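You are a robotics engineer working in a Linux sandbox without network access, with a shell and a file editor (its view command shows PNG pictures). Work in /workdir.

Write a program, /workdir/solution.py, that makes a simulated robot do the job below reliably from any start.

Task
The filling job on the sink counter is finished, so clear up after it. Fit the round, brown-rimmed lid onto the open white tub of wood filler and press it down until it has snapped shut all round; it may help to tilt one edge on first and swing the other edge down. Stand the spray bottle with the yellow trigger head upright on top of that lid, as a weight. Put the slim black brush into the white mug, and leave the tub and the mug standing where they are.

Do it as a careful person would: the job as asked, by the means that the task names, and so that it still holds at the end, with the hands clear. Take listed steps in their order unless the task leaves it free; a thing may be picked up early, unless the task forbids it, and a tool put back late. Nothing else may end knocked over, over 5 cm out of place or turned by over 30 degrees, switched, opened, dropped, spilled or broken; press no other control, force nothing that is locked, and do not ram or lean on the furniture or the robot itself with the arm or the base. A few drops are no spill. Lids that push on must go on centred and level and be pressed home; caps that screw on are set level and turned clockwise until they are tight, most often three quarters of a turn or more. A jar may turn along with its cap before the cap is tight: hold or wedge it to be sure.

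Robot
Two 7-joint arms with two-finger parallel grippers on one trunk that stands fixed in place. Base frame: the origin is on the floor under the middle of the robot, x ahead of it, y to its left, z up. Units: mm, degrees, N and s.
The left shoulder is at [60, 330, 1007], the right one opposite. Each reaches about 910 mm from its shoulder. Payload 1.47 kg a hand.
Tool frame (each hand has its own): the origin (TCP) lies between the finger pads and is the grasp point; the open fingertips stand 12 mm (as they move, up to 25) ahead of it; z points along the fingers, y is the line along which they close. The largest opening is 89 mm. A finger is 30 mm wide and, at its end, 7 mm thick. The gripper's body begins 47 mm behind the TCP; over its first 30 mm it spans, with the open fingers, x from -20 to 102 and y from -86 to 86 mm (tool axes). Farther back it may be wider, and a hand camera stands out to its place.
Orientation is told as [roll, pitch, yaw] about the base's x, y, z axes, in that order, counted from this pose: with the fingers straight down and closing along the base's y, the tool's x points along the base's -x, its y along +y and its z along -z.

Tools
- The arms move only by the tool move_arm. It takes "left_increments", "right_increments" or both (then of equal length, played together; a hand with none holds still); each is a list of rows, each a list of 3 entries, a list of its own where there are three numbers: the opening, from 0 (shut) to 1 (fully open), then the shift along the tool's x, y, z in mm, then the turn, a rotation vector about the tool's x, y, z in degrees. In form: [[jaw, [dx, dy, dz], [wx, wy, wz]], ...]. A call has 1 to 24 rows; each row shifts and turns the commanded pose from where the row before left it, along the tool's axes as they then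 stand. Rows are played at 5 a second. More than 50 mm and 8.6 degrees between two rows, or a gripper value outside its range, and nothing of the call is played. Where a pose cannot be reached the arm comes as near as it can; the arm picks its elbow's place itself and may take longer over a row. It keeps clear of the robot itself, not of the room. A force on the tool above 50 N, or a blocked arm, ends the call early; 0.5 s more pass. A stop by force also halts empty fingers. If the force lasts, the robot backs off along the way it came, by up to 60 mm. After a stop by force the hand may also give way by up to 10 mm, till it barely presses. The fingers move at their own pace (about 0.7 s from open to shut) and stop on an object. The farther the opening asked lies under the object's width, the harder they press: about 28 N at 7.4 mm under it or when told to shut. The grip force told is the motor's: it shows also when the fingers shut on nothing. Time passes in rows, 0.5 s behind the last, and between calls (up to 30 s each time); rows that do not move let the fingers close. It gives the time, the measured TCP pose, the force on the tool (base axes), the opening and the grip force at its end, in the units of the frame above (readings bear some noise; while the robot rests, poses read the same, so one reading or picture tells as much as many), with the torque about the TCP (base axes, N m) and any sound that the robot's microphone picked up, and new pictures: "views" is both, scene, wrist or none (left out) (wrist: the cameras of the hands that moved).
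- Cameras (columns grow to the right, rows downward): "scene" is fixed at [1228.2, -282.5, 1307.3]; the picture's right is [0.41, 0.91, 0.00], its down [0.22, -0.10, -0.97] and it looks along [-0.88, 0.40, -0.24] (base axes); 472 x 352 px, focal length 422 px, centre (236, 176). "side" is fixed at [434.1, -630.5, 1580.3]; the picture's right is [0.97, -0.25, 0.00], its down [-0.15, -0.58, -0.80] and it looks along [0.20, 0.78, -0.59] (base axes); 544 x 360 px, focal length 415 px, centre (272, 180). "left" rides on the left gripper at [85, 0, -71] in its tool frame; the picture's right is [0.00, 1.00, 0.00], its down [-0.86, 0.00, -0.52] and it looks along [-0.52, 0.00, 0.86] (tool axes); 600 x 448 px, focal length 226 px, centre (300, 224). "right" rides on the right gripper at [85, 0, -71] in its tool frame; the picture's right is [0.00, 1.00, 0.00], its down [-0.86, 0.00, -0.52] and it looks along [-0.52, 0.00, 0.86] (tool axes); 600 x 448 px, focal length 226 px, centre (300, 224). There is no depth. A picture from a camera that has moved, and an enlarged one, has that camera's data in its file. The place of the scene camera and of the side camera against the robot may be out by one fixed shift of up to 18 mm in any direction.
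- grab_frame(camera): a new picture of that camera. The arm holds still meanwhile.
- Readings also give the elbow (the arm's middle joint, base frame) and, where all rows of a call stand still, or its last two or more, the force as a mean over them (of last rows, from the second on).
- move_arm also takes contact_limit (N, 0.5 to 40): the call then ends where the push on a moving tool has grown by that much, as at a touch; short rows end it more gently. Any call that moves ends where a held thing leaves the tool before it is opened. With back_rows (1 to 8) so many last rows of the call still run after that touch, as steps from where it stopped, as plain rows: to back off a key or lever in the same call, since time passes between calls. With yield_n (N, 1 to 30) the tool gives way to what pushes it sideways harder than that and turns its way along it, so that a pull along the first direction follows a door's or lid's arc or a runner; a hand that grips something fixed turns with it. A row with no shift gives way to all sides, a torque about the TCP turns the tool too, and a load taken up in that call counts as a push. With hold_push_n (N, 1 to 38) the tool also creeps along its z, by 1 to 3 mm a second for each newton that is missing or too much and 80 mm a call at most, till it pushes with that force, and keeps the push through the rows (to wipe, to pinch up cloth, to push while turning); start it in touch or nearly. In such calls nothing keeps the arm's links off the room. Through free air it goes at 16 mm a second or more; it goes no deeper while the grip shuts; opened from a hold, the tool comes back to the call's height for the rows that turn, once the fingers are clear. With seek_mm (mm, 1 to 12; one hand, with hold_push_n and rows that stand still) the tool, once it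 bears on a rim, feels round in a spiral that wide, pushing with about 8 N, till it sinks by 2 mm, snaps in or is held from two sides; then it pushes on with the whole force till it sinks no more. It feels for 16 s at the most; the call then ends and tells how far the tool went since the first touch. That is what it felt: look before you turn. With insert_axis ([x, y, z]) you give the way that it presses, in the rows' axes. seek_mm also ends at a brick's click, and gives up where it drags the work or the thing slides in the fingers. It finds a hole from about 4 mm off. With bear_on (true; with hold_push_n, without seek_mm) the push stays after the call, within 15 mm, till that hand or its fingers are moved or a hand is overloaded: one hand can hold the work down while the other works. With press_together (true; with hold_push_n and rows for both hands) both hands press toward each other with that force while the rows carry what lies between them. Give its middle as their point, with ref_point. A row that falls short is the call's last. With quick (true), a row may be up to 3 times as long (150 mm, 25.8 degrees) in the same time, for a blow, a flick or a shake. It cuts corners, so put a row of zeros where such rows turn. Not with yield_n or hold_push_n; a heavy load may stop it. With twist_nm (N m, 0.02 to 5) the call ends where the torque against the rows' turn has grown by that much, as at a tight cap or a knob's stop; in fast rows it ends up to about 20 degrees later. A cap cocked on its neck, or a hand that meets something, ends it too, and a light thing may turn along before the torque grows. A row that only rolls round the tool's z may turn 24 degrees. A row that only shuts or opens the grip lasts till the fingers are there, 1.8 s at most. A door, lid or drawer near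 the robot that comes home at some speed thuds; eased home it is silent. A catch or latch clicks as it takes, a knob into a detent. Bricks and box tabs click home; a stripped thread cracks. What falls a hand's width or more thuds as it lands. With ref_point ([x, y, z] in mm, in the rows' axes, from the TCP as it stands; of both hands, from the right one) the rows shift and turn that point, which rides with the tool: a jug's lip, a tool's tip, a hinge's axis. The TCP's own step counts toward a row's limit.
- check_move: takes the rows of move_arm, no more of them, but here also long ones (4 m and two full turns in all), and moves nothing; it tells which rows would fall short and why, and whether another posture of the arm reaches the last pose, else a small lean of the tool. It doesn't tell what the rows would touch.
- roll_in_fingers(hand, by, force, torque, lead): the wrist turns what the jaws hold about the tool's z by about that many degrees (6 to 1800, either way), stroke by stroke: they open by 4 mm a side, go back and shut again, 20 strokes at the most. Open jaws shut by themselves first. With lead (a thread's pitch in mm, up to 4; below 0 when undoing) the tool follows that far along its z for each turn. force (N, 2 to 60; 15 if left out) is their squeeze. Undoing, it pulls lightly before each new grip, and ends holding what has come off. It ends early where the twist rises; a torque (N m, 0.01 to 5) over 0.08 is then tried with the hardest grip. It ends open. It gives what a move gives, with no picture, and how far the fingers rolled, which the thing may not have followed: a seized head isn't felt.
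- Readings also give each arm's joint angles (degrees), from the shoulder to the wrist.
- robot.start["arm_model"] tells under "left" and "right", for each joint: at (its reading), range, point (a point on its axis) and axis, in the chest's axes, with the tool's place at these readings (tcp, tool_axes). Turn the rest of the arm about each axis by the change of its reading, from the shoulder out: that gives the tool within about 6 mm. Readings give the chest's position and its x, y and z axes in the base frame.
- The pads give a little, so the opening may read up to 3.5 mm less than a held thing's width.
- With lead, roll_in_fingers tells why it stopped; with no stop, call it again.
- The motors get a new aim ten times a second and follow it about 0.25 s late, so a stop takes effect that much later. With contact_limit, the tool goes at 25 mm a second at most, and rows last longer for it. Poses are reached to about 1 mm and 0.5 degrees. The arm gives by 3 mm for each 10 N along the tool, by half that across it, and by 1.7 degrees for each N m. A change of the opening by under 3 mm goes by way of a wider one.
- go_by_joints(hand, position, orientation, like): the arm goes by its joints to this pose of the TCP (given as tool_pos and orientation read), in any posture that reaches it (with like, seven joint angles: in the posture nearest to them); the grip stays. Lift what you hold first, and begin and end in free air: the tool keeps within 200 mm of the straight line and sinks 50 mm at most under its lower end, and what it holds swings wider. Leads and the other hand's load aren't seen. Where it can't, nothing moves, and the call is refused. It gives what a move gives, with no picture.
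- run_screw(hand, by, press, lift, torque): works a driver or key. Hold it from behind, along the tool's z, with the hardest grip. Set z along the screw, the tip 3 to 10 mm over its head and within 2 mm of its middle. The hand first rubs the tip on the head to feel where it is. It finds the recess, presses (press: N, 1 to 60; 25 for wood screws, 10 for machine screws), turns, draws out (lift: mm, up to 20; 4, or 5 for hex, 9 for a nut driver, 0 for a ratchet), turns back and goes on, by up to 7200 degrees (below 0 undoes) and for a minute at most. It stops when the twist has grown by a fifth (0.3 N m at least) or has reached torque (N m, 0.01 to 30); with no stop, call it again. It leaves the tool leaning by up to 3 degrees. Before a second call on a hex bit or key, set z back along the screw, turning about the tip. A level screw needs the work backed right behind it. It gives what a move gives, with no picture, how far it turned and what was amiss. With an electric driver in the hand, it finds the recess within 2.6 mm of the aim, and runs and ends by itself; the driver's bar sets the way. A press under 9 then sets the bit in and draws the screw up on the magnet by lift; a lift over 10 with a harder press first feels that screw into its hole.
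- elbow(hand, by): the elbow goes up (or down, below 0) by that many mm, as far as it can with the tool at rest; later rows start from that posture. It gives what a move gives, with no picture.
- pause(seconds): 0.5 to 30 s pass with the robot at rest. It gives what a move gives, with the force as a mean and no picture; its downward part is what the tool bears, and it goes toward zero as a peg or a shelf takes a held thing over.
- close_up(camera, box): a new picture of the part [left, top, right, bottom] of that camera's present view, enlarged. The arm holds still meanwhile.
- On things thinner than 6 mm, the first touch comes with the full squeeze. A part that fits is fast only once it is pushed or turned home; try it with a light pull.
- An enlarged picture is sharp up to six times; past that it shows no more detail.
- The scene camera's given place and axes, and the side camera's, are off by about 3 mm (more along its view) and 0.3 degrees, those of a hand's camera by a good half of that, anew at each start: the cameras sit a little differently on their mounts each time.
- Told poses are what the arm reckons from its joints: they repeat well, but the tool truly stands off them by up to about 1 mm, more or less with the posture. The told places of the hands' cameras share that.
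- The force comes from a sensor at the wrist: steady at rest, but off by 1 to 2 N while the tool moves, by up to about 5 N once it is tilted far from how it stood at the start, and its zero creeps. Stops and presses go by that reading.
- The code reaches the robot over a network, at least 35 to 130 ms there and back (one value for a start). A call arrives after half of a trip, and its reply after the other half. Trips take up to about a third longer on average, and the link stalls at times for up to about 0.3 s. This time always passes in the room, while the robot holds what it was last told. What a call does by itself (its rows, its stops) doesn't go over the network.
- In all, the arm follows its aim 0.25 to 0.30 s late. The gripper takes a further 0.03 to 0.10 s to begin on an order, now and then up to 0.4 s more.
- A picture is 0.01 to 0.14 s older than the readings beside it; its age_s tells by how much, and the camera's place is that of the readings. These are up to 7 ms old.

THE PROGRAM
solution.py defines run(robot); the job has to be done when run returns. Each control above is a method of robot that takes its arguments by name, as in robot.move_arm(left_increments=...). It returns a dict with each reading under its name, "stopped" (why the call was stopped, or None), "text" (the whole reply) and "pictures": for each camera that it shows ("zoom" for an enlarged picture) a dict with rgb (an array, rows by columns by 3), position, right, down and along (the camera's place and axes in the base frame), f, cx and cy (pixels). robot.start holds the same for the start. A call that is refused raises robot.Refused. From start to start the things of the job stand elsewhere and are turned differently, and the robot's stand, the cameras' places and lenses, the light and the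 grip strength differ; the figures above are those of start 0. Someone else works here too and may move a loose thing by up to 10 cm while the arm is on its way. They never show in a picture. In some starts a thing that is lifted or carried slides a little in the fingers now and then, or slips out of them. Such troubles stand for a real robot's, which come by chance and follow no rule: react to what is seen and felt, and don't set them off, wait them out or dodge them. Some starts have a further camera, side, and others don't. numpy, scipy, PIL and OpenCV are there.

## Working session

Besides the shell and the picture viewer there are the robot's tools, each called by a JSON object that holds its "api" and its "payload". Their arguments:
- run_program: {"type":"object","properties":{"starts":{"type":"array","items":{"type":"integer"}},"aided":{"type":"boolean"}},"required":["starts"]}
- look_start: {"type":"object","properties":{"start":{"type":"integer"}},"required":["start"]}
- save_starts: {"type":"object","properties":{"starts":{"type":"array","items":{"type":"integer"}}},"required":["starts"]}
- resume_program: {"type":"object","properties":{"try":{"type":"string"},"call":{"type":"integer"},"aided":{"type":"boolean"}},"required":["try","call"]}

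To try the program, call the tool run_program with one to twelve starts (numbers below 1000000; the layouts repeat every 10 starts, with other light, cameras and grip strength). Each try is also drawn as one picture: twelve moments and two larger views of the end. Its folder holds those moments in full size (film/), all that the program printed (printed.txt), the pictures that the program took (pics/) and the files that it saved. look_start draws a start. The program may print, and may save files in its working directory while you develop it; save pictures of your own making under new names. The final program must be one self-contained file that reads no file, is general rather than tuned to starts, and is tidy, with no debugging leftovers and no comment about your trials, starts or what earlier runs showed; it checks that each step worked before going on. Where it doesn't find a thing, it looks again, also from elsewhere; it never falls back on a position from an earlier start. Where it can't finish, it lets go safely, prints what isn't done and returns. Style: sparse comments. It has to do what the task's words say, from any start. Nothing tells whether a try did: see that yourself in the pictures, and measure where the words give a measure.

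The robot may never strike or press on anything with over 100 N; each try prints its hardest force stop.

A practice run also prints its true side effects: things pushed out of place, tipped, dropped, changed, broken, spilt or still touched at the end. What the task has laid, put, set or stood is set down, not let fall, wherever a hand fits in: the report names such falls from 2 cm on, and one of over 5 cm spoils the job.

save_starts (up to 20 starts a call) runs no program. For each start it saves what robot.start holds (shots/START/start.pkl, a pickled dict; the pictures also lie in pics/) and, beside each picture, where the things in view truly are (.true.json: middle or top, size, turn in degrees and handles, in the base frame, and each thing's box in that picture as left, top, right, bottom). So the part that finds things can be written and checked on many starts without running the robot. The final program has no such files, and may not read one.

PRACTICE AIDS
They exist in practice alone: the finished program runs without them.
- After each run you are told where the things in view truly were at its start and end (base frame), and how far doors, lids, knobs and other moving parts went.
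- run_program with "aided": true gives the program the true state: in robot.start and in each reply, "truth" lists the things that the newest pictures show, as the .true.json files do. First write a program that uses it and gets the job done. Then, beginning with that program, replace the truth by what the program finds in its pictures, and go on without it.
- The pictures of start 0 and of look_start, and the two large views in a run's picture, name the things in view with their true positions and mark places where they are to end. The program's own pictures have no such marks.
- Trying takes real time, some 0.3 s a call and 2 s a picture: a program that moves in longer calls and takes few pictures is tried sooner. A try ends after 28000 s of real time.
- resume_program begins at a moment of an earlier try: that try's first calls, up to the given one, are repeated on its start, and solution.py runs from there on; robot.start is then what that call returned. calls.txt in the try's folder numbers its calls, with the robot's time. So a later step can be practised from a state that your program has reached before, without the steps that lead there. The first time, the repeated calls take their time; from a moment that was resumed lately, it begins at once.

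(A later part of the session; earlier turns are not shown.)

```bash
cd /workdir; cat src/g_job.py src/h_run.py
```

```text
# ---------------------------------------------------------------- the job

class Job:
    def __init__(self, robot):
        self.room, self.mishaps = Room(), (Failed, robot.Refused)
        self.things = self.room.things
        self.arms = [Arm(robot, self.room, hand) for hand in HANDS]
        self.arms[0].other, self.arms[1].other = self.arms[::-1]
        self.eyes = Eyes(robot, self.room, self.arms)
        self.waiting = {}
        self.top_felt = False

    def busy(self, arms):
        return [arm for arm in arms if length(arm.pos - self.waiting.get(arm.hand, np.zeros(3))) > 5]

    def glance(self, arm, bearing):
        for way in best_ways(glance_ways(arm, bearing), 15, from_here=True)[:1]:
            arm.play([way.stops[1].pose], 30, 8)

    def survey(self):
        """Look about until the counter and the things on it are found."""
        for i, bearings in enumerate(((-55, 35), (10, -25), (-90, 70), (-25, 5))):
            for arm, bearing in zip(self.arms, bearings):
                self.glance(arm, bearing)
            self.eyes.gather(HANDS)
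            if i > 0 and self.eyes.survey():
                break
        else:
            raise Failed("the lid, the tub, the mug and the bottle are not all to be seen")
        self.withdraw()
        self.eyes.gather(HANDS)
        self.eyes.place_counter()
        self.eyes.look_over()
        self.eyes.find("brush")

    def withdraw(self):
        """Send the free arms to where they are out of the way and watch the counter."""
        middle = at(np.mean(list(self.things.values()), 0), self.room.counter.top + 40)
        for arm in self.busy(arm for arm in self.arms if not arm.load):
            begin(watch_ways(arm, middle), "a place to wait", 25)
            self.waiting[arm.hand] = arm.pos

    def start(self, ways, what, need=6.0):
        """Begin the best way; an arm that is at work goes on if it does nearly as well."""
        own = [way for way in ways if [way.arm] == self.busy(self.arms)]
        if own:
            try:
                return begin(own, what, need, least=45)
            except Failed:
                pass
        self.withdraw()
        return begin(ways, what, need)

    def locate(self, name):
        """Where the thing is now; looks from other places if it is not seen from here."""
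        if not self.eyes.find(name):
            self.withdraw()
            if not self.eyes.find(name, everywhere=True) and not self.look_round(lambda: self.eyes.find(name, everywhere=True)):
                raise Lost(f"the {name} is nowhere to be seen")
        return self.things[name]

    def look_round(self, found):
        """Look at the counter from further places until found() says so."""
        counter, seen = self.room.counter, False
        for v, arm in itertools.product((300, 480, 120), [arm for arm in self.arms if not arm.load]):
            try:
                begin(watch_ways(arm, counter.corner + counter.axes @ [-80, v, 0], (360, 440, 520)), "a place to look from", 25)
            except Failed:
                continue
            seen = found()
            self.withdraw()
            if seen:
                break
        return seen

    def drift(self, name):
        """How far the thing stands from where it was last seen."""
        before = self.things[name]
        return self.locate(name) - before

    def has_moved(self, name, tolerance=8.0):
        """Whether the thing is seen elsewhere; a hand that hides it does not count as that."""
        before = self.things[name]
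        if self.eyes.find(name) and length((self.things[name] - before)[:2]) > tolerance:
            return True
        self.things[name] = before
        return False

    # The lid

    def pinch_spot(self):
        """A place at the front edge that the lid can slide to and be pinched at."""
        counter, lid = self.room.counter, self.things["lid"]
        best = (-np.inf, None)
        for along in (0, 40, -40, 80, -80, 120, 160, -120, 200, 250):
            spot = lid + counter.edge * along + counter.inward * (LID_INSET - counter.inset(lid))
            path = np.linspace(lid, spot, 12) + UP * 5
            gaps = np.min([self.room.thing_distance(name, path) for name in self.things if name != "lid"]
                          + [counter.SINK_U - counter.local(path)[:, 0]], 0) - LID_R
            if not LID_R < (spot - counter.corner) @ counter.edge < counter.EDGE_LENGTH - LID_R:
                continue
            self.things["lid"] = spot
            ways = best_ways(lid_ways(self.arms, self.room, spot), 3)
            self.things["lid"] = lid
            if ways:
                worth = ways[0].worth - 0.05 * abs(along) + 2 * min(0, gaps.min() - min(gaps[0], 8))
                best = max(best, (worth, spot), key=lambda pair: pair[0])
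            if best[0] > 45:
                break
        if best[1] is None:
            raise Failed("there is no place at the counter's edge where the lid can be pinched")
        return best[1]

    def touch(self, way, spot, above=8.0, below=6.0):
        """Feel with the fingertips for the surface at the spot; gives its height."""
        arm = way.arm
        arm.move((spot + way.offset + UP * above, arm.aim[1]), step=15)
        if not arm.feel(-UP * (above + below)):
            arm.shift(UP * 45)
            raise Failed("the fingertips met nothing")
        return arm.pos[2] - way.offset[2]

    def slide_lid(self):
        """Slide the lid until its rim overhangs the counter's edge."""
        counter = self.room.counter
        spot, way = self.pinch_spot(), None
        for _ in range(10):
            lid = self.things["lid"]
            if abs(counter.inset(lid) - LID_INSET) < 3 and abs((spot - lid) @ counter.edge) < 20:
                return
            finger = UP * (1.5 if self.room.upturned else LID_H) + counter.inward * 12
            if not way:
                way = self.start(fingertip_ways(self.arms, [lid + finger, spot + finger], ["lid", "counter"]), "the lid")
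                if length(self.drift("lid")) > 15:
                    raise Failed("the lid was moved")
            height = self.touch(way, self.things["lid"] + finger, *(() if self.top_felt else (18, 14)))
            if self.has_moved("lid"):
                way.arm.shift(UP * 50)
                raise Failed("the lid was moved")
            if not self.top_felt:
                self.room.set_top(height - finger[2] + 0.3)
                self.eyes.place_counter()
                self.top_felt, counter = True, self.room.counter
                spot = at(spot + counter.inward * (LID_INSET - counter.inset(spot)), counter.top)
            way.arm.shift(-UP * 5.5)
            way.arm.shift(at(spot - self.things["lid"], 0), step=6)
            way.arm.shift(UP * 50)
            self.things["lid"] = spot
            if length(self.drift("lid")) > 40:
                way = None
        raise Failed("the lid would not slide to the counter's edge")

    def lay_lid_back(self, arm, pos, rot):
        """Stand the held lid's far edge where it lay and let the near edge down on the lower finger."""
        lid, ahead, high = arm.load, rot[:, 2], self.room.counter.top + TUB_H + CARRY
        lean, arc = np.clip(lid.droop, 0, 68), []
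        for share in np.linspace(1, 0, 7):
            rim = pos + rot @ PINCH + ahead * LID_R - turn(np.cross(UP, ahead), lean * share) @ ahead * 2 * LID_R
            tipped = turn(np.cross(UP, ahead), (lean - lid.droop) * share) @ rot
            arc.append((rim - tipped @ (lid.middle * share + PINCH * (1 - share) - [0, 0, LID_R]), tipped))
        arm.move((at(arm.aim[0], high), arm.aim[1]), (at(arc[0][0], high), rot), (arc[0][0] + UP * 25, arc[0][1]), step=15, degrees=4)
        arm.feel(-UP * 32, 3.0, 3.0)
        arm.release(24)
        arm.move(*arc[1:], step=4)
        arm.shift(-ahead * 50, step=8)

    def take_lid(self):
        """Pinch the overhanging rim and bring the lid high over the tub."""
        way = self.start(lid_ways(self.arms, self.room, self.things["lid"]), "the lid's rim", 3)
        arm, (before, pinch, lift, *carry, _, _) = way.arm, way.stops
        if self.has_moved("lid", 6):
            raise Failed("the lid was moved")
        if not arm.play([pinch.pose], 6, 5, contact_limit=6) or self.has_moved("lid", 6):
            arm.move(before.pose, step=10)
            raise Failed("the lid did not come between the fingers")
        lift.load.middle, lift.load.droop = PINCH, 0.0
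        arm.take(lift.load, 6, 13, lambda: self.lay_lid_back(arm, *way.back))
        arm.move(lift.pose, step=8)
        arm.move(*[stop.pose for stop in carry], step=20)
        return arm

    def hook_lid(self, arm):
        """Hook the held lid's far edge on the tub, swing the near edge down and let go."""
        lid, (start, rot) = arm.load, arm.aim

        def hooked(tilt, over, high):
            return hooked_pose(self.things["tub"], rot, lid.middle, lid.droop, tilt, over, high)

        for _ in range(8):
            over_tub = self.eyes.held_lid(arm)
            if lid.droop > STEEPEST:
                raise Failed("the lid has swung down in the fingers")
            hover, tilt = hooked(0, 0, max(HOVER, 16 + 2 * LID_R * math.sin(math.radians(lid.droop)))), max(20, lid.droop)
            if over_tub and length(hover[0] - arm.aim[0]) > 8:
                arm.move(hover, step=15)
                continue
            if over_tub:
                droop = lid.droop
                arm.move(hooked(tilt, 12, 20), step=10, degrees=4)
                arm.move(hooked(tilt, 12, -3), hooked(20, 12, -3), hooked(20, 7, -1), step=3)
                arm.move(hooked(20, -2, 0.5), step=1.5)
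                arm.move(hooked(HOOKED, -1, 0.5), step=2, degrees=1.5)
                if self.eyes.held_lid(arm) and length((hooked(HOOKED, -1, 0.5)[0] - arm.aim[0])[:2]) < 8:
                    if lid.droop < droop - 1.5:
                        arm.move(hooked(HOOKED, 5, 0.5), hooked(HOOKED, -1.5, 0.5), step=1.5, degrees=1.5)
                    break
                arm.shift(UP * 35, step=10)
            arm.move((at(arm.aim[0], start[2]), rot), step=15, degrees=5)
            self.locate("tub")
            arm.move(hooked(0, 0, CARRY), step=20)
        else:
            raise Failed("the lid could not be lined up with the tub")
        arm.shift(UP * 2)
        arm.release(17)
        self.things["lid"] = self.things["tub"] + UP * (SEATED_H - LID_H)
        arm.shift(-arm.aim[1][:, 2] * 35, step=3)
        arm.shift(-rot[:, 2] * 25 + UP * 30)

    def nudge_lid(self, low):
        """Push in the side of the lid that hangs over the tub's rim."""
        far = max(2, (self.things["lid"] - self.things["tub"]) @ low) + 4
        way = self.start(nudge_ways(self.arms, self.things["lid"], low, far), "the lid's low side")
        if not self.has_moved("lid"):
            way.arm.move(way.stops[1].pose, step=10)
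            way.arm.play([way.stops[2].pose], 2, 5, contact_limit=8)
            way.arm.move(way.stops[1].pose, way.stops[0].pose, step=10)
        self.locate("lid")

    def press(self, way, spot):
        """Press on the spot with about 27 N; gives its height under that force."""
        arm = way.arm
        arm.move((spot + way.offset + UP * 3, arm.aim[1]), step=15)
        rest = arm.force[2]
        for depth in (14, 6, 3, 3):
            if not arm.play([(arm.aim[0] - UP * depth, arm.aim[1])], 2.5, 5) or arm.force[2] - rest > 24:
                break
        height = arm.pos[2] - way.offset[2]
        arm.move((spot + way.offset + UP * 8, arm.aim[1]), step=8)
        return height

    def press_lid(self):
        """Centre the lid on the tub and press it until it has snapped shut all round."""
        top = self.room.counter.top
        for attempt in range(6):
            middle = self.things["lid"] + UP * LID_H
            way = self.start(fingertip_ways(self.arms, [middle, *ring(middle, 44, 4)], ["lid", "tub"]), "the lid on the tub")
            arm, drift = way.arm, self.drift("lid")
            if self.things["lid"][2] < top + TUB_H / 2:
                raise Failed("the lid has come off the tub")
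            if length(drift) > 15:
                continue
            if self.room.low_side is not None and length((self.things["lid"] - self.things["tub"])[:2]) > 4 and attempt < 4:
                self.nudge_lid(self.room.low_side)
                continue
            middle = at(middle + drift, top + SEATED_H)
            heights = []
            for spot in ring(middle, 44, 4):
                above = 16 if len(heights) < 2 else max(heights) + 4 - middle[2] + np.ptp(heights)
                heights.append(self.touch(way, spot, above, 9))
                arm.shift(UP * 18)
            print("rim", np.array(heights) - top)  #dbg
            if np.ptp(heights) > 1.3 and attempt < 4:
                arm.shift(UP * 30)
                self.nudge_lid(unit(np.array([heights[2] - heights[0], heights[3] - heights[1], 1e-6])))
                continue
            middle[2] = np.mean(heights)
            heights = [self.press(way, spot) - top for spot in (middle, *ring(middle, 44, 4))]
            arm.shift(UP * 35)
            print("pressed", np.array(heights), self.room.sound)  #dbg
            if self.room.sound != "pop" and max(heights) < SHUT_H + (3.0 if self.room.sound else -1.5):
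                self.things["lid"] = at(self.things["lid"], top + SHUT_H - LID_H)
                self.things["tub"] = at(self.things["lid"], top)
                return
        raise Failed("the lid has not snapped shut")

    def close_tub(self):
        if self.locate("lid")[2] < self.room.counter.top + TUB_H / 2:
            self.locate("tub")
            self.slide_lid()
            self.hook_lid(self.take_lid())
        self.press_lid()

    # The bottle

    def swing(self, arm):
        """How far to the side the held bottle's weight hangs from where it should, and whether the hand bears it."""
        force, moment = (arm.weigh() - arm.load.tare) @ arm.rot.T
        if force[2] > -3:
            return np.zeros(3), False
        return at(np.cross(force, moment) / (force @ force) - arm.rot[:, 2] * NECK_AHEAD, 0), True

    def bear(self, arm, pose):
        """Carry the bottle to the pose, and feel on the way whether it still hangs as it was taken."""
        for part in between(arm.aim, pose, 90, 40):
            arm.move(part, step=20, degrees=4)
            swing, borne = self.swing(arm)
            print("swing", swing, borne, arm.opening)  #dbg
            if not borne or length(swing) > 25 or arm.opening < arm.held_width - 5:
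                raise Failed("the bottle has slid in the fingers")

    def lower_bottle(self, arm, lowest):
        """Lower the hand, to this height at most, until it no longer bears the bottle; tells whether it came to that."""
        for _ in range(6):
            arm.feel(UP * (lowest - arm.aim[0][2]), 4.0, 3.0)
            arm.shift(-UP * 1.5)
            print("lowered", arm.pos[2] - lowest, ((arm.weigh() - arm.load.tare) @ arm.rot.T)[0], arm.opening)  #dbg
            if not self.swing(arm)[1]:
                return True
            if arm.aim[0][2] < lowest:
                break
        return False

    def leave_bottle(self, arm, level):
        """Let go of the bottle that stands at this level; the fingers first sink from under its head if it has slid."""
        tare, slid = arm.load.tare, arm.pos[2] - level - NECK_H
        arm.load = None
        for opening in np.linspace(arm.opening, 76, max(1, round(slid / 9)) + 1)[1:]:
            arm.asked = opening
            arm.shift(-UP * (slid / round(slid / 9) if slid > 9 else 0), step=3)
        for _ in range(3):
            push = ((arm.weigh() - tare) @ arm.rot.T)[0, 2]
            if abs(push) < 2.5:
                break
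            arm.shift(UP * math.copysign(6, push), step=3)
        arm.shift(-unit(at(arm.aim[1][:, 2], 0)) * 85, step=10)

    def stand_bottle_back(self, arm, foot, grasp, clear, rise):
        """Stand the held bottle plumb near where it was taken, by way of the stops that it came by."""
        (pos, rot), height = clear.pose, arm.aim[0][2]
        swing = rot @ arm.rot.T @ self.swing(arm)[0]
        if length(swing) > 28:
            rot = turn(np.cross(UP, swing), min(25, math.degrees(length(swing) / 170))) @ rot
        places = [at(rise.pose[0], height), pos] if height > pos[2] + 5 else [at(pos, height)]
        arm.move(*[(place, rot) for place in places], step=20, degrees=4)
        self.lower_bottle(arm, grasp.pose[0][2] - 8)
        self.things["bottle"] = foot + at(pos - grasp.pose[0], 0)
        self.leave_bottle(arm, foot[2])

    def take_bottle(self, goal):
        way = self.start(bottle_ways(self.arms, self.room, goal), "the bottle", 4)
        arm, (before, grasp, lift, clear, rise, *_) = way.arm, way.stops
        drift, foot = self.drift("bottle"), self.things["bottle"]
        if length(drift) > 10:
            raise Failed("the bottle was moved")
        for stop in (before, grasp, lift, clear, rise):
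            stop.pose = (stop.pose[0] + drift, stop.pose[1])
        arm.move(before.pose)
        for pose in between(before.pose, grasp.pose, 30, 5):
            if not arm.play([pose], 10, 5, contact_limit=4) or self.has_moved("bottle"):
                arm.move(before.pose, step=10)
                raise Failed("the bottle did not come between the fingers")
        arm.take(lift.load, NECK_WIDTH - 8, NECK_WIDTH + 6, lambda: self.stand_bottle_back(arm, foot, grasp, clear, rise))
        arm.move(lift.pose, step=5)
        self.bear(arm, clear.pose)
        self.bear(arm, rise.pose)
        return way

    def stand_bottle(self):
        self.withdraw()
        goal = self.locate("lid") + UP * LID_H
        if length(self.locate("bottle") - goal) < CENTRED:
            return
        if self.room.sound == "pop" and self.things["bottle"][2] < goal[2] - 20:
            self.close_tub()
            return self.stand_bottle()
        self.eyes.find("mug")
        way = self.take_bottle(goal)
        arm, above = way.arm, way.stops[-3]
        for _ in range(3):
            drift = at(self.things["lid"] - goal, 0)
            self.bear(arm, (above.pose[0] + drift, above.pose[1]))
            if self.has_moved("lid"):
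                continue
            if self.lower_bottle(arm, above.pose[0][2] - BOTTLE_GAP - 8) and not self.has_moved("lid", 12):
                break
            arm.move((above.pose[0] + drift, above.pose[1]), step=10)
        else:
            raise Failed("the bottle did not come to stand on the lid")
        print("down", arm.pos - way.stops[-2].pose[0])  #dbg
        self.things["bottle"] = goal + drift
        self.leave_bottle(arm, goal[2])
        self.withdraw()
        if length(self.locate("lid") + UP * LID_H - self.locate("bottle")) > CENTRED:
            raise Failed("the bottle does not stand on the middle of the lid")

    # The brush

    def brush_way(self, straight=True):
        """The best way to pinch the brush among those that let it go into the mug, or None."""
        mug, best, worth = self.things["mug"], None, -np.inf
        for pick in best_ways(brush_pick_ways(self.arms, self.room), 5, enough=30)[:40]:
            if worth > pick.worth - 20:
                break
            ways = brush_carry_ways(pick.arm, mug, pick.load, pick.stops) if straight else brush_drop_ways(pick.arm, mug, pick.load)
            for way in best_ways(ways, 5, enough=1)[:1]:
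                if way.worth - pick.cost > worth:
                    best, worth = Way(pick.arm, way.stops if straight else pick.stops, grip=pick.grip), way.worth - pick.cost
        return best

    def lay_brush(self, arm, above, down):
        """Lay the held brush on the counter, with the hand going from the stop above to the place down."""
        if length(arm.aim[0] - above.pose[0]) > 1:
            begin([Way(arm, [above])], "a place for the brush", 0)
        arm.feel(down - above.pose[0] - UP * 4, 3.0, 3.0)
        arm.release(BRUSH_GAP)
        arm.shift((above.pose[0] - down) * 2.5, step=10)

    def take_brush(self, way):
        way = begin([way], "the brush", 5)
        arm, axis = way.arm, self.room.brush_axis
        if length(self.drift("brush")) > 10 or axis @ self.room.brush_axis < 0.98:
            raise Failed("the brush was moved")
        pos, rot = brush_grip(self.room, *way.grip)
        back = way.stops[0].pose[0] - way.stops[1].pose[0]
        load = brush_load(self.room, way.grip[0], (pos, rot))
        above = Stop(pos + back * 0.45, rot, 10, ["counter"], load)
        if arm.play([above.pose], 6, 5, contact_limit=5) and not self.has_moved("brush"):
            if arm.play([(pos + UP * 5, rot)], 5, 5, contact_limit=5) and arm.feel(-UP * 8):
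                arm.shift(UP * 1.0)
            if arm.pos[2] < pos[2] + 4 and not self.has_moved("brush"):
                print("brush", way.grip, arm.hand, arm.pos - pos)  #dbg
                arm.take(load, 4, 13, lambda: self.lay_brush(arm, above, pos))
                del self.things["brush"]
                arm.move(above.pose, step=10)
                return arm
        arm.move((pos + back, rot), step=12)
        raise Failed("the brush did not come between the fingers")

    def drag_brush(self):
        """Drag a brush that lies awkwardly out into the open."""
        drags = (best_ways(brush_drag_ways(self.room, touch), 4, enough=1)
                 for touch in best_ways(brush_touch_ways(self.arms, self.room), 4)[:10])
        way = begin(next(filter(None, drags), []), "the brush", 4)
        arm, drift = way.arm, self.drift("brush")
        if length(drift) > 8:
            raise Failed("the brush was moved")
        self.touch(way, way.stops[1].pose[0] - way.offset + drift, 18, 16)
        print("drag", way.by, arm.pos - way.stops[1].pose[0], arm.rot[:, 2])  #dbg
        arm.shift(-UP * 3)
        arm.play([(arm.aim[0] + way.by, arm.aim[1])], 5, 5, contact_limit=12)
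        arm.shift(UP * 45)
        self.withdraw()

    def carry_brush(self, arm):
        """Bring the held brush over the mug; gives the stops over it, in it and away from it."""
        mug, here = self.things["mug"], Stop(*arm.aim, 10, ["counter", "mug", "tub", "wall"], arm.load)
        for way in best_ways(brush_carry_ways(arm, mug, arm.load, [here]), 3, from_here=True)[:1]:
            arm.move(*[stop.pose for stop in way.stops[1:4]], step=20, degrees=6)
            return way.stops[3:]
        arm.shift(UP * 30)
        return begin(brush_drop_ways(arm, mug, arm.load), "the mug").stops

    def stow_brush(self):
        self.withdraw()
        self.locate("mug")
        if "brush" not in self.things and self.eyes.brush_in_mug():
            return
        if self.room.handle is None:
            self.eyes.find_handle()
        for straight in (True, True, False):
            self.locate("brush")
            way = self.brush_way(straight)
            if way:
                break
            self.drag_brush()
        else:
            raise Failed("there is no way to bring the brush into the mug")
        arm = self.take_brush(way)
        for attempt in range(7):
            above, (pos, rot), (away, _) = (stop.pose for stop in self.carry_brush(arm))
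            swing, drift = self.eyes.held_brush(arm), self.drift("mug")
            if swing > 4 or length(drift) > 12:
                continue
            arm.move((above[0] + drift, rot))
            met = arm.feel(pos + drift - UP * 8 - arm.aim[0], 2.0, 4)
            print("in mug", met, arm.pos - pos - drift, arm.opening)  #dbg
            if met and arm.pos[2] < pos[2] + 6 + 2 * attempt and not self.has_moved("mug", 15):
                break
            arm.move((above[0] + drift, rot), step=10)
        else:
            raise Failed("the brush did not go into the mug")
        arm.shift(UP * 2)
        arm.release(22)
        arm.shift(away - pos, step=8)
        self.withdraw()
        self.locate("mug")
        if not self.eyes.brush_in_mug() and not self.look_round(self.eyes.brush_in_mug):
            raise Failed("the brush is not seen in the mug")

    # Mishaps

    def recover(self):
        """Set down what is held, where it was taken or else where it is, bring the arms back and look about."""
        for attempt in range(4):
            try:
                for arm in self.arms:
                    if arm.load and attempt < 2:
                        arm.load.put_back()
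                    elif arm.load:
                        arm.feel(-UP * 300, 4.0, 4.0)
                        arm.release(arm.opening + 25)
                        arm.shift(-arm.aim[1][:, 2] * 60)
                self.withdraw()
                return self.eyes.look_over()
            except self.mishaps as trouble:
                print(trouble)

    def persist(self, step, patience=8):
        """Do the step, beginning anew after each mishap; tells whether it got done."""
        met, self.room.variety = [], 0
        while patience > 0:
            try:
                step()
                return True
            except self.mishaps as trouble:
                print(trouble)
                self.room.variety = 10 * met.count(str(trouble))
                met.append(str(trouble))
                patience -= 4 if isinstance(trouble, Lost) else 1
                self.recover()
        return False


def run(robot):
    job = Job(robot)
    try:
        job.survey()
    except job.mishaps as trouble:
        print(f"Nothing is done: {trouble}.")
        return
    shut = job.persist(job.close_tub)
    weighted = shut and job.persist(job.stand_bottle)
    stowed = job.persist(job.stow_brush)
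    weighted = weighted and job.persist(job.stand_bottle)  # only looks, if the bottle still stands there
    shut = shut and job.room.sound != "pop"
    for done, what in ((shut, "shutting the tub"), (weighted, "standing the bottle on the lid"),
                       (stowed, "putting the brush into the mug")):
        print(f"{'Done' if done else 'Not done'}: {what}.")
```

```bash
cd /workdir; cat src/c_vision.py src/c_zcounter.py
```

```text
# ---------------------------------------------------------------- vision

# Weights of log brightness, redness and yellowness.
TINTS = {"dark": (-0.7, 0, 0), "brown": (-0.3, 0.9, 0.4), "tan": (0, 1.0, 1.0), "yellow": (0, 0.3, 0.7),
         "blue": (-0.9, 0, -0.6), "light": (1.0, 0, 0)}
ROUGHNESS = {"yellow": 1.6, "dark": 0.7}  # mm by which the outlines may miss edges of these tints


class View:
    """A picture with its camera; doubt is how far that camera may stand from where it is told to."""

    def __init__(self, picture, camera=None, doubt=2.0):
        self.camera, self.doubt = camera, doubt
        self.eye = np.asarray(picture["position"], float)
        self.axes = np.array([picture["right"], picture["down"], picture["along"]], float)
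        self.f, self.centre = picture["f"], np.array([picture["cx"], picture["cy"]], float)
        self.rgb, self.size = picture["rgb"], np.array(picture["rgb"].shape[1::-1])
        self.nearest = np.full(self.rgb.shape[:2], 1e4, np.float32)

    def image(self):
        red, green, blue = np.moveaxis(np.log(self.rgb.astype(np.float32) + 6), -1, 0)
        return np.dstack([(red + green + blue) / 3, red - green, green - blue])

    def pixels(self, points):
        x, y, depth = (points @ axis - self.eye @ axis for axis in self.axes)
        gain = self.f / np.maximum(depth, 10)
        return np.stack([np.where(depth > 10, x * gain + self.centre[0], -1e4), y * gain + self.centre[1]], -1)

    def scale(self, point):
        """Pixels a millimetre."""
        return self.f / max(10.0, (point - self.eye) @ self.axes[2])

    def hide(self, solids):
        """Note where these convex solids cover the picture, and how near they are."""
        for solid in sorted(solids, key=lambda solid: -np.linalg.norm(solid - self.eye, axis=1).min()):
            seen = (solid - self.eye) @ self.axes.T
            if (seen[:, 2] > 10).mean() > 0.5:
                pixels = np.clip(seen[:, :2] / np.maximum(seen[:, 2:], 5) * self.f + self.centre, -2e4, 2e4)
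                cv2.fillConvexPoly(self.nearest, cv2.convexHull(pixels.astype(np.int32)), np.linalg.norm(seen, axis=1).min())

    def shown(self, points):
        """The share of the points that are in the picture and not hidden."""
        return np.mean(look_up(self.nearest, self.pixels(points)[None]) > length(points.mean(0) - self.eye) - 60)

    @functools.lru_cache(24)
    def steps(self, tint, blur):
        """The tint's step across each pixel, along columns and rows."""
        smooth = cv2.GaussianBlur(cv2.transform(self.image, np.float32([TINTS[tint]])), (0, 0), blur)
        return cv2.merge([cv2.Sobel(smooth, -1, *order, scale=0.31 * math.hypot(blur, 0.8)) for order in ((1, 0), (0, 1))])

    def dark_share(self, lines):
        """For rows of points along lines, the share at which something at least pencil thick is darker than both sides."""
        middle = lines.mean((0, 1))
        across = unit(np.cross(lines[:, -1] - lines[:, 0], middle - self.eye))[:, None]
        light = cv2.GaussianBlur(self.image[..., 0], (0, 0), max(0.5, self.scale(middle)))
        bands = np.array([look_up(light, self.pixels(lines + across * off)) for off in range(-26, 27, 2)])
        seen = look_up(self.nearest, self.pixels(lines)) > length(middle - self.eye)
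        darker = np.array([np.minimum(bands[k:k + 8].max(0), bands[k + 15:k + 23].max(0)) - bands[k + 10:k + 13].max(0)
                           for k in range(5)])
        return (np.clip((darker - 0.35) / 0.25, 0, 1) * seen).mean(2).max(0)

    def plan(self, middle, reach, cell):
        """The brightness of the level plane through middle as seen from above, and where it is in view."""
        steps = np.arange(-round(reach / cell), round(reach / cell) + 1) * cell
        places = middle + np.stack([*np.meshgrid(steps, steps, indexing="ij"), np.zeros((len(steps),) * 2)], -1)
        smooth = cv2.GaussianBlur(self.image[..., 0], (0, 0), max(0.4, 0.45 * cell * self.scale(middle)))
        found = look_up(np.dstack([smooth, self.nearest]), self.pixels(places))
        return found[..., 0], found[..., 1] > np.linalg.norm(places - self.eye, axis=2)


def look_up(image, pixels):
    return cv2.remap(image, (pixels - 0.5).astype(np.float32), None, cv2.INTER_LINEAR, borderValue=0)


# An outline is a list of edges as they show from an eye, all in the thing's own axes. An edge is (points along it,
# a point on the side where the tint is stronger, the tint, how far it lies from the points away from that side).

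def arc(eye, radius, height, first, last, step=15):
    """Points on a level circle, between these bearings counted from the eye's."""
    angles = np.radians(azimuth(eye) + np.linspace(first, last, round((last - first) / step) + 1))
    return np.stack([radius * np.cos(angles), radius * np.sin(angles), np.full(len(angles), height)], 1)


def flanks(eye, radius, low, high, tint, count, top_radius=None):
    """The two sides of an upright cylinder or cone."""
    graze = math.degrees(math.acos(min(0.99, radius / length(eye[:2]))))
    ends = zip(*(arc(eye, r, h, -graze, graze, 2 * graze) for r, h in ((radius, low), (top_radius or radius, high))))
    return [(np.linspace(a, b, count), UP * (low + high) / 2, tint, 0) for a, b in ends]


def rim_outline(eye):
    """The lid without its label, as it shows when it is upturned."""
    middle, near, far = UP * LID_H / 2, (-67, 67), (105, 255)
    edges = [(arc(eye, LID_R - 0.2, LID_H - 0.5, *(far if eye[2] > LID_H else near)), middle, "brown", 0),
             (arc(eye, LID_R, 0.7, *(near if eye[2] > 0 else far)), middle, "brown", 0)]
    return edges + flanks(eye, LID_R, 2, LID_H - 2.5, "brown", 2)


def lid_outline(eye):
    label = arc(eye, LABEL_R, LABEL_H, 0, 345)
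    return rim_outline(eye) + [(label, label * [1.1, 1.1, 1], "brown", 0)] * int(eye[2] > LID_H + 0.2 * length(eye[:2]))


def wall_outline(eye):
    """The tub's white sides and the brown band round its foot."""
    bottom, top = arc(eye, *BAND[0], -66, 66, 11), arc(eye, *BAND[1], -66, 66, 22)
    return [(bottom, bottom + UP, "brown", 0), (top, top - UP, "brown", 0)] + flanks(eye, 52.2, 50, 74, "light", 4, 53.6)


def tub_outline(eye):
    def within(points, radius, height):
        crossing = points + (eye - points) * ((height - points[:, 2]) / (eye[2] - points[:, 2]))[:, None]
        return points[np.hypot(crossing[:, 0], crossing[:, 1]) < radius - 1.5]

    edges = wall_outline(eye) + flanks(eye, TUB_R, TUB_H - 6, TUB_H - 2, "light", 2)
    if eye[2] > TUB_H + 5:
        filler, lip = within(arc(eye, *FILLER, 5, 355, 10), *LIP), within(arc(eye, *LIP, -85, 85, 10), *FILLER)
        edges += [(points, points * [0.9, 0.9, 1], "tan", 0) for points in (filler, lip) if len(points) > 1]
    return edges


def shut_outline(eye):
    """The lid on the tub, from the lid's foot."""
    drop = UP * (SHUT_H - LID_H)
    return lid_outline(eye) + [(points - drop, side - drop, *rest) for points, side, *rest in wall_outline(eye + drop)]


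def mug_outline(eye):
    """The blue line of the rim, and the white body."""
    rim, foot = arc(eye, *MUG_RIM, 0, 345), arc(eye, *MUG_FOOT, -72, 72, 12)
    edges = [(rim, rim * [grow, grow, 1], "blue", 1.7) for grow in (0.9, 1.1)]
    return edges + [(foot, foot + UP, "light", 0)] + flanks(eye, MUG_FOOT[0] + 0.5, 8, 58, "light", 7)


def handle_outline(eye):
    """The mug's handle, which points along x."""
    out = np.array([turn([0, 1, 0], angle)[:, 0] for angle in range(-70, 71, 14)])
    bow, across = [48, 0, 46] + out * 23, unit(np.cross(eye, np.cross(out, [0, 1, 0])))
    return [(bow, bow + across * side, "light", 4.0) for side in (1, -1)]


def bottle_outline(eye):
    """The yellow head, whose trigger points along x, and the black collar under it."""
    corners = np.array([[x, y, h] for x, h in HEAD for y in (-11, 11)])
    ray = unit(UP * 270 - eye)
    plane = tool_axes(ray, UP + [0.01, 0, 0])[:, :2]
    flat = (corners - eye) @ plane / ((corners - eye) @ ray)[:, None]
    hull = corners[cv2.convexHull(flat.astype(np.float32), returnPoints=False)[:, 0]]
    edges = [(np.linspace(a, b, 2 + round(length((b - a) @ plane) / 7) + 1)[1:-1], UP * 270, "yellow", 0)
             for a, b in zip(hull, np.roll(hull, 1, 0)) if length((b - a) @ plane) > 11]
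    radius, low, high = COLLAR
    foot = arc(eye, radius, low, -60, 60, 20)
    return edges + [(foot, foot + UP, "dark", 0)] + flanks(eye, radius, low + 3, high - 3, "dark", 4)


def brush_outline(eye, bristles=(0, -1, 0)):
    """The brush lies along x with its head forward; where the bristles point down, they prop the head up."""
    end, neck, edges = BRUSH_L / 2, BRUSH_L / 2 - BRUSH_HEAD, []
    along = unit(at((end, 0), PROP * (bristles[2] < 0)))
    across = unit(np.cross(eye, along))
    tuft = across @ bristles * BRISTLES
    across, tuft = across * math.copysign(1, tuft), abs(tuft) * (abs(tuft) > 7)
    for side, last in ((-1, end - 4), (1, neck - 8 if tuft else end - 4)):
        shaft = np.linspace(5 - end, last, round((last + end) / 9))[:, None] * along
        edges.append((shaft, shaft - across * side, "dark", BRUSH_R - 0.3))
    ends = [(-end, 0, 1), (end, 0, -1)]
    if tuft:
        tips = np.linspace(neck + 5, end - 5, 5)[:, None] * along + np.multiply(bristles, BRISTLES)
        edges.append((tips, tips - across, "dark", 1.0))
        ends += [(end, 0.55, -1), (neck, 0.65, 1)]
    for x, out, inward in ends:
        points = x * along + np.multiply(bristles, out * BRISTLES) + np.linspace(-2, 2, 3)[:, None] * across
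        edges.append((points, points + along * inward, "dark", 3 * abs(unit(eye)[0])))
    return edges


def shaft_outline(eye, first, last):
    """A stretch of the brush's shaft, which runs along x."""
    shaft = np.linspace([first, 0, 0], [last, 0, 0], round((last - first) / 6))
    return [(shaft, shaft + unit(np.cross(eye, [side, 0, 0])), "dark", BRUSH_R - 0.3) for side in (1, -1)]


class Probes:
    """Points on an outline in one view, with the way across it in the picture."""

    def __init__(self, view, outline, pose):
        self.view, (origin, axes) = view, pose
        local, normals, self.tints, offsets = [], [], [], []
        for points, side, tint, offset in outline((view.eye - origin) @ axes):
            pixels = view.pixels(origin + points @ axes.T)
            normal = np.gradient(pixels, axis=0)[:, ::-1] * [1, -1]
            normal /= np.linalg.norm(normal, axis=1, keepdims=True) + 1e-9
            normal *= np.sign(np.sum(normal * (view.pixels(origin + side @ axes.T) - pixels), 1))[:, None]
            local, normals = local + [points], normals + [normal]
            self.tints, offsets = self.tints + [tint] * len(points), offsets + [offset] * len(points)
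        self.local, self.normals, self.offsets = np.vstack(local), np.vstack(normals), np.array(offsets, float)
        self.points = origin + self.local @ axes.T
        middle = self.points.mean(0)
        self.scale, self.range = view.scale(middle), length(middle - view.eye)
        self.noise = np.hypot(0.6, np.array([ROUGHNESS.get(tint, 0.4) for tint in self.tints]) * self.scale)

    def read(self, pixels, blur):
        """At rows of pixels, one for each probe: the step across the outline, the whole step, and whether in view."""
        blur, found = min(max(0.8, 1.25 ** round(math.log(blur, 1.25))), 18), np.empty(pixels.shape, np.float32)
        for tint in set(self.tints):
            chosen = np.array(self.tints) == tint
            found[:, chosen] = look_up(self.view.steps(tint, blur), pixels[:, chosen])
        across = found[..., 0] * self.normals[:, 0] + found[..., 1] * self.normals[:, 1]
        return across, np.sqrt(found[..., 0] ** 2 + found[..., 1] ** 2), look_up(self.view.nearest, pixels) > self.range

    def place(self, points, blur):
        """Where the edges show at this blur; those of a thin line spread with it."""
        spread = np.where(self.offsets > 1.5, np.maximum(self.offsets * self.scale, 1.1 * blur), self.offsets * self.scale)
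        return self.view.pixels(points) - self.normals * spread[:, None]

    def score(self, shifts, cell):
        """For each shift of the thing, how well the probes agree in sum, and how many are in view."""
        blur = max(0.8, 0.55 * cell * self.scale)
        across, whole, seen = self.read(self.place(shifts[:, None] + self.points, blur), blur)
        agree = across * np.abs(across) / ((whole + 0.1) * (whole + 1e-3))
        return (agree * seen).sum(1) / len(self.local), seen.mean(1)

    def measure(self, reach):
        """How many pixels off each probe the nearest fitting edge is, how clear it is, and which are in view."""
        reach = max(reach * self.scale, 2.5 * self.noise.max(), 2.0)
        blur, steps = max(0.8, min(reach / 4, 0.5 * self.scale + reach / 10)), np.linspace(-reach, reach, 21)
        across, whole, seen = self.read(self.place(self.points, blur) + steps[:, None, None] * self.normals, blur)
        worth = np.maximum(across, 0) ** 3 / (whole ** 2 + 1e-6) * (1 - 0.6 * (steps[:, None] / reach) ** 2)
        best, each = worth[1:-1].argmax(0) + 1, np.arange(len(self.local))
        before, peak, after = (across[best + k, each] for k in (-1, 0, 1))
        bend = np.minimum(before + after - 2 * peak, -1e-6)
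        off = steps[best] + np.clip((before - after) / (2 * bend), -1.5, 1.5) * (steps[1] - steps[0])
        clear = np.clip(worth[best, each] / 0.15 - 0.2, 0, 1) * (peak > 0.9 * np.maximum(before, after))
        return off, clear * seen.all(0), seen.all(0)


def search(views, outline, middle, reach, turns=(0,), cell=4.0, allowed=None):
    """The likeliest places on the level plane round middle: (score, place, turn, each view's shift), best first."""
    tile = 33
    count = max(1, round(2 * reach / cell / tile))
    tile = math.ceil(2 * reach / cell / count)
    steps = (np.arange(count * tile) - (count * tile - 1) / 2) * cell
    places = middle + np.stack([*np.meshgrid(steps, steps, indexing="ij"), np.zeros((len(steps),) * 2)], -1)
    wanted = np.ones(places.shape[:2], bool) if allowed is None else allowed(places)
    sums, seen = np.zeros((2, len(views), len(turns)) + places.shape[:2], np.float32)
    rise = UP * np.vstack([edge[0] for edge in outline(at((400, 0), 400))])[:, 2].mean()
    tiles = [np.s_[i:i + tile, j:j + tile] for i, j in itertools.product(range(0, len(steps), tile), repeat=2)]
    for (v, view), part, (t, degrees) in itertools.product(enumerate(views), tiles, enumerate(turns)):
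        centre = places[part].mean((0, 1))
        border = view.size / 2 + (tile * cell + 100) * view.scale(centre + rise)
        if wanted[part].any() and np.all(np.abs(view.pixels(centre + rise) - view.size / 2) < border):
            probes = Probes(view, outline, (centre, turn(UP, degrees)))
            sums[v, t][part][wanted[part]], seen[v, t][part][wanted[part]] = probes.score(places[part][wanted[part]] - centre, cell)
    slack = [round(1.5 * view.doubt / cell + 0.2) for view in views]
    merit = sums - 0.2 * seen
    total = sum(ndimage.maximum_filter(merit[v], (1, 2 * k + 1, 2 * k + 1)) * 0.8 + merit[v] * 0.2 for v, k in enumerate(slack))
    total = np.where(wanted, total, -9)
    peaks = []
    for _ in range(3):
        t, i, j = np.unravel_index(total.argmax(), total.shape)
        if total[t, i, j] <= 0:
            break
        shifts = []
        for v, k in enumerate(slack):
            part = np.s_[max(i - k, 0):i + k + 1, max(j - k, 0):j + k + 1]
            near = places[part].reshape(-1, 3) - places[i, j]
            shifts.append(near[(merit[v, t][part].ravel() - 0.002 * np.linalg.norm(near, axis=1)).argmax()])
        peaks.append((total[t, i, j], places[i, j], turns[t], np.array(shifts)))
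        total[:, np.linalg.norm(places - places[i, j], axis=2) < 25] = -9
    return peaks


def fit(views, parts, start, doubts, shifts, reaches=(6, 4, 2.5, 1.5, 1.5)):
    """Fit outlines to the edges in all views at once, each view with a shift of its own.

    parts(x) gives the outlines with their poses. Gives x, the shifts, and for each view and outline the shares of the
    probes that are in view and that lie on an edge.
    """
    n = len(start)
    x = np.concatenate([start, np.ravel(shifts)]).astype(float)
    prior = np.concatenate([start, np.zeros(3 * len(views))])
    stiffness = np.concatenate([doubts, np.repeat([view.doubt for view in views], 3)]) ** -2.0
    for reach in reaches:
        normal, pull, shares = np.diag(stiffness), stiffness * (prior - x), []
        nudged = [parts(x[:n] + 0.01 * step) for step in np.eye(n)]
        for v, view in enumerate(views):
            own = slice(n + 3 * v, n + 3 * v + 3)
            for k, (outline, (origin, axes)) in enumerate(parts(x[:n])):
                probes = Probes(view, outline, (origin + x[own], axes))
                off, clear, seen = probes.measure(reach)
                base = view.pixels(probes.points)
                slope = np.stack([np.sum((view.pixels(probes.points + step * 0.01) - base) * probes.normals, 1) / 0.01
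                                  for step in np.eye(3)], 1)
                rows = np.zeros((len(off), len(x)))
                rows[:, own] = slope
                for i, moved in enumerate(nudged):
                    motion = moved[k][1][0] - origin + probes.local @ (moved[k][1][1] - axes).T
                    rows[:, i] = np.sum(slope * motion, 1) / 0.01
                noise = probes.noise
                weight = clear / (noise ** 2 * (1 + (off / np.maximum(1.4 * noise, 0.4 * reach * probes.scale)) ** 2)) * 25 / len(off)
                normal += rows.T @ (rows * weight[:, None])
                pull += rows.T @ (weight * off)
                shares.append((seen.mean(), np.mean(clear * (np.abs(off) < 1.7 * noise))))
        x += np.linalg.solve(normal, pull)
    return x[:n], x[n:].reshape(-1, 3), np.reshape(shares, (len(views), -1, 2))


def counter_lines():
    """Points on the counter's edges, the way across in which they get lighter, and their weights."""
    lines = [(Counter.EDGE * 10, Counter.EDGE * (Counter.EDGE_LENGTH - 10), Counter.INWARD, 1.0),
             (at((Counter.SINK_U + 4, 50), 0), at((Counter.SINK_U + 4, 560), 0), heading(0), 0.8),
             (at((Counter.SINK_U - 3, 50), 0), at((Counter.SINK_U - 3, 560), 0), heading(180), 0.5),
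             (at((110, Counter.SINK_V + 2), 0), at((400, Counter.SINK_V + 2), 0), heading(90), 0.5)]
    points, normals = [], []
    for a, b, normal, weight in lines:
        n = round(length(b - a) / 12)
        points.append(np.linspace(a, b, n))
        normals.append(np.tile(normal * weight, (n, 1)))
    return np.vstack(points)[:, :2], np.vstack(normals)[:, :2]


def slope_map(views, middle, reach, cell, blur):
    """Mean over the views of the clipped brightness slope on the plane."""
    total, count = 0.0, 0.5
    for view in views:
        brightness, seen = view.plan(middle, reach, cell)
        slope = np.dstack(np.gradient(cv2.GaussianBlur(brightness, (0, 0), blur / cell))) * blur / cell
        slope /= np.linalg.norm(slope, axis=2, keepdims=True) + 0.06
        seen = cv2.erode(seen.astype(np.float32), np.ones((7, 7)))[..., None]
        total, count = total + slope * seen, count + seen
    return total / np.sqrt(count)


def find_counter(views, middle, things):
    """Search for the counter's edges in the plane through middle, such that it bears the things."""
    points, normals = counter_lines()
    cell, reach = 5.0, 900.0
    slopes = slope_map(views, middle, reach, cell, 5.0)
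    n, span = round(reach / cell), 130
    steps = np.arange(-span, span + 1) * cell
    corners = middle + np.stack([*np.meshgrid(steps, steps, indexing="ij"), np.zeros((len(steps),) * 2)], -1)
    slopes = np.pad(slopes, ((span, span), (span, span), (0, 0))).astype(np.float32)
    best = (-np.inf, None)
    for degrees in np.arange(-180, 180, 1.0):
        probe = Counter(np.zeros(3), degrees)
        allowed = probe.inset(-corners) < -150
        if not allowed.any():
            continue
        for thing in things:
            allowed &= probe.margin(thing - corners) > -10
        if not allowed.any():
            continue
        rows, columns = np.nonzero(allowed)
        spin = probe.axes[:2, :2]
        shifts = np.round(points @ spin.T / cell).astype(int) + n
        found = slopes[rows[:, None] + shifts[:, 0], columns[:, None] + shifts[:, 1]]
        scores = np.einsum("ijk,jk->i", found, normals @ spin.T)
        i = scores.argmax()
        if scores[i] > best[0]:
            best = (scores[i], Counter(corners[rows[i], columns[i]], degrees))
    return best[1]


def fit_counter(views, counter):
    """Refine the counter's place on sharper edges."""
    points, normals = counter_lines()
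    middle, reach, cell = counter.corner + counter.axes @ [0, 280, 0], 520.0, 1.5
    pivot = np.array([-80.0, 200.0])
    for blur, span in ((4.0, 8.0), (2.0, 3.0)):
        slopes = slope_map(views, middle, reach, cell, blur)

        def moved(x):
            spin = turn(UP, counter.degrees + x[2] / 5)
            return Counter(counter.corner + (counter.axes - spin) @ at(pivot, 0) + at(x, 0), counter.degrees + x[2] / 5)

        def misfit(x):
            trial = moved(x)
            spin = trial.axes[:2, :2]
            index = ((points @ spin.T + (trial.corner - middle)[:2]) / cell + round(reach / cell)).T
            found = np.stack([ndimage.map_coordinates(slopes[..., k], index, order=1) for k in (0, 1)], 1)
            return -np.sum(found * (normals @ spin.T)) / len(points)

        start = min(itertools.product(np.linspace(-span, span, 5), repeat=3), key=lambda x: misfit(np.array(x)))
        simplex = np.array(start) + np.vstack([np.zeros(3), np.eye(3) * 1.5])
        found = optimize.minimize(misfit, start, method="Nelder-Mead", options={"initial_simplex": simplex, "xatol": 0.1})
        counter = moved(found.x)
    return counter
```

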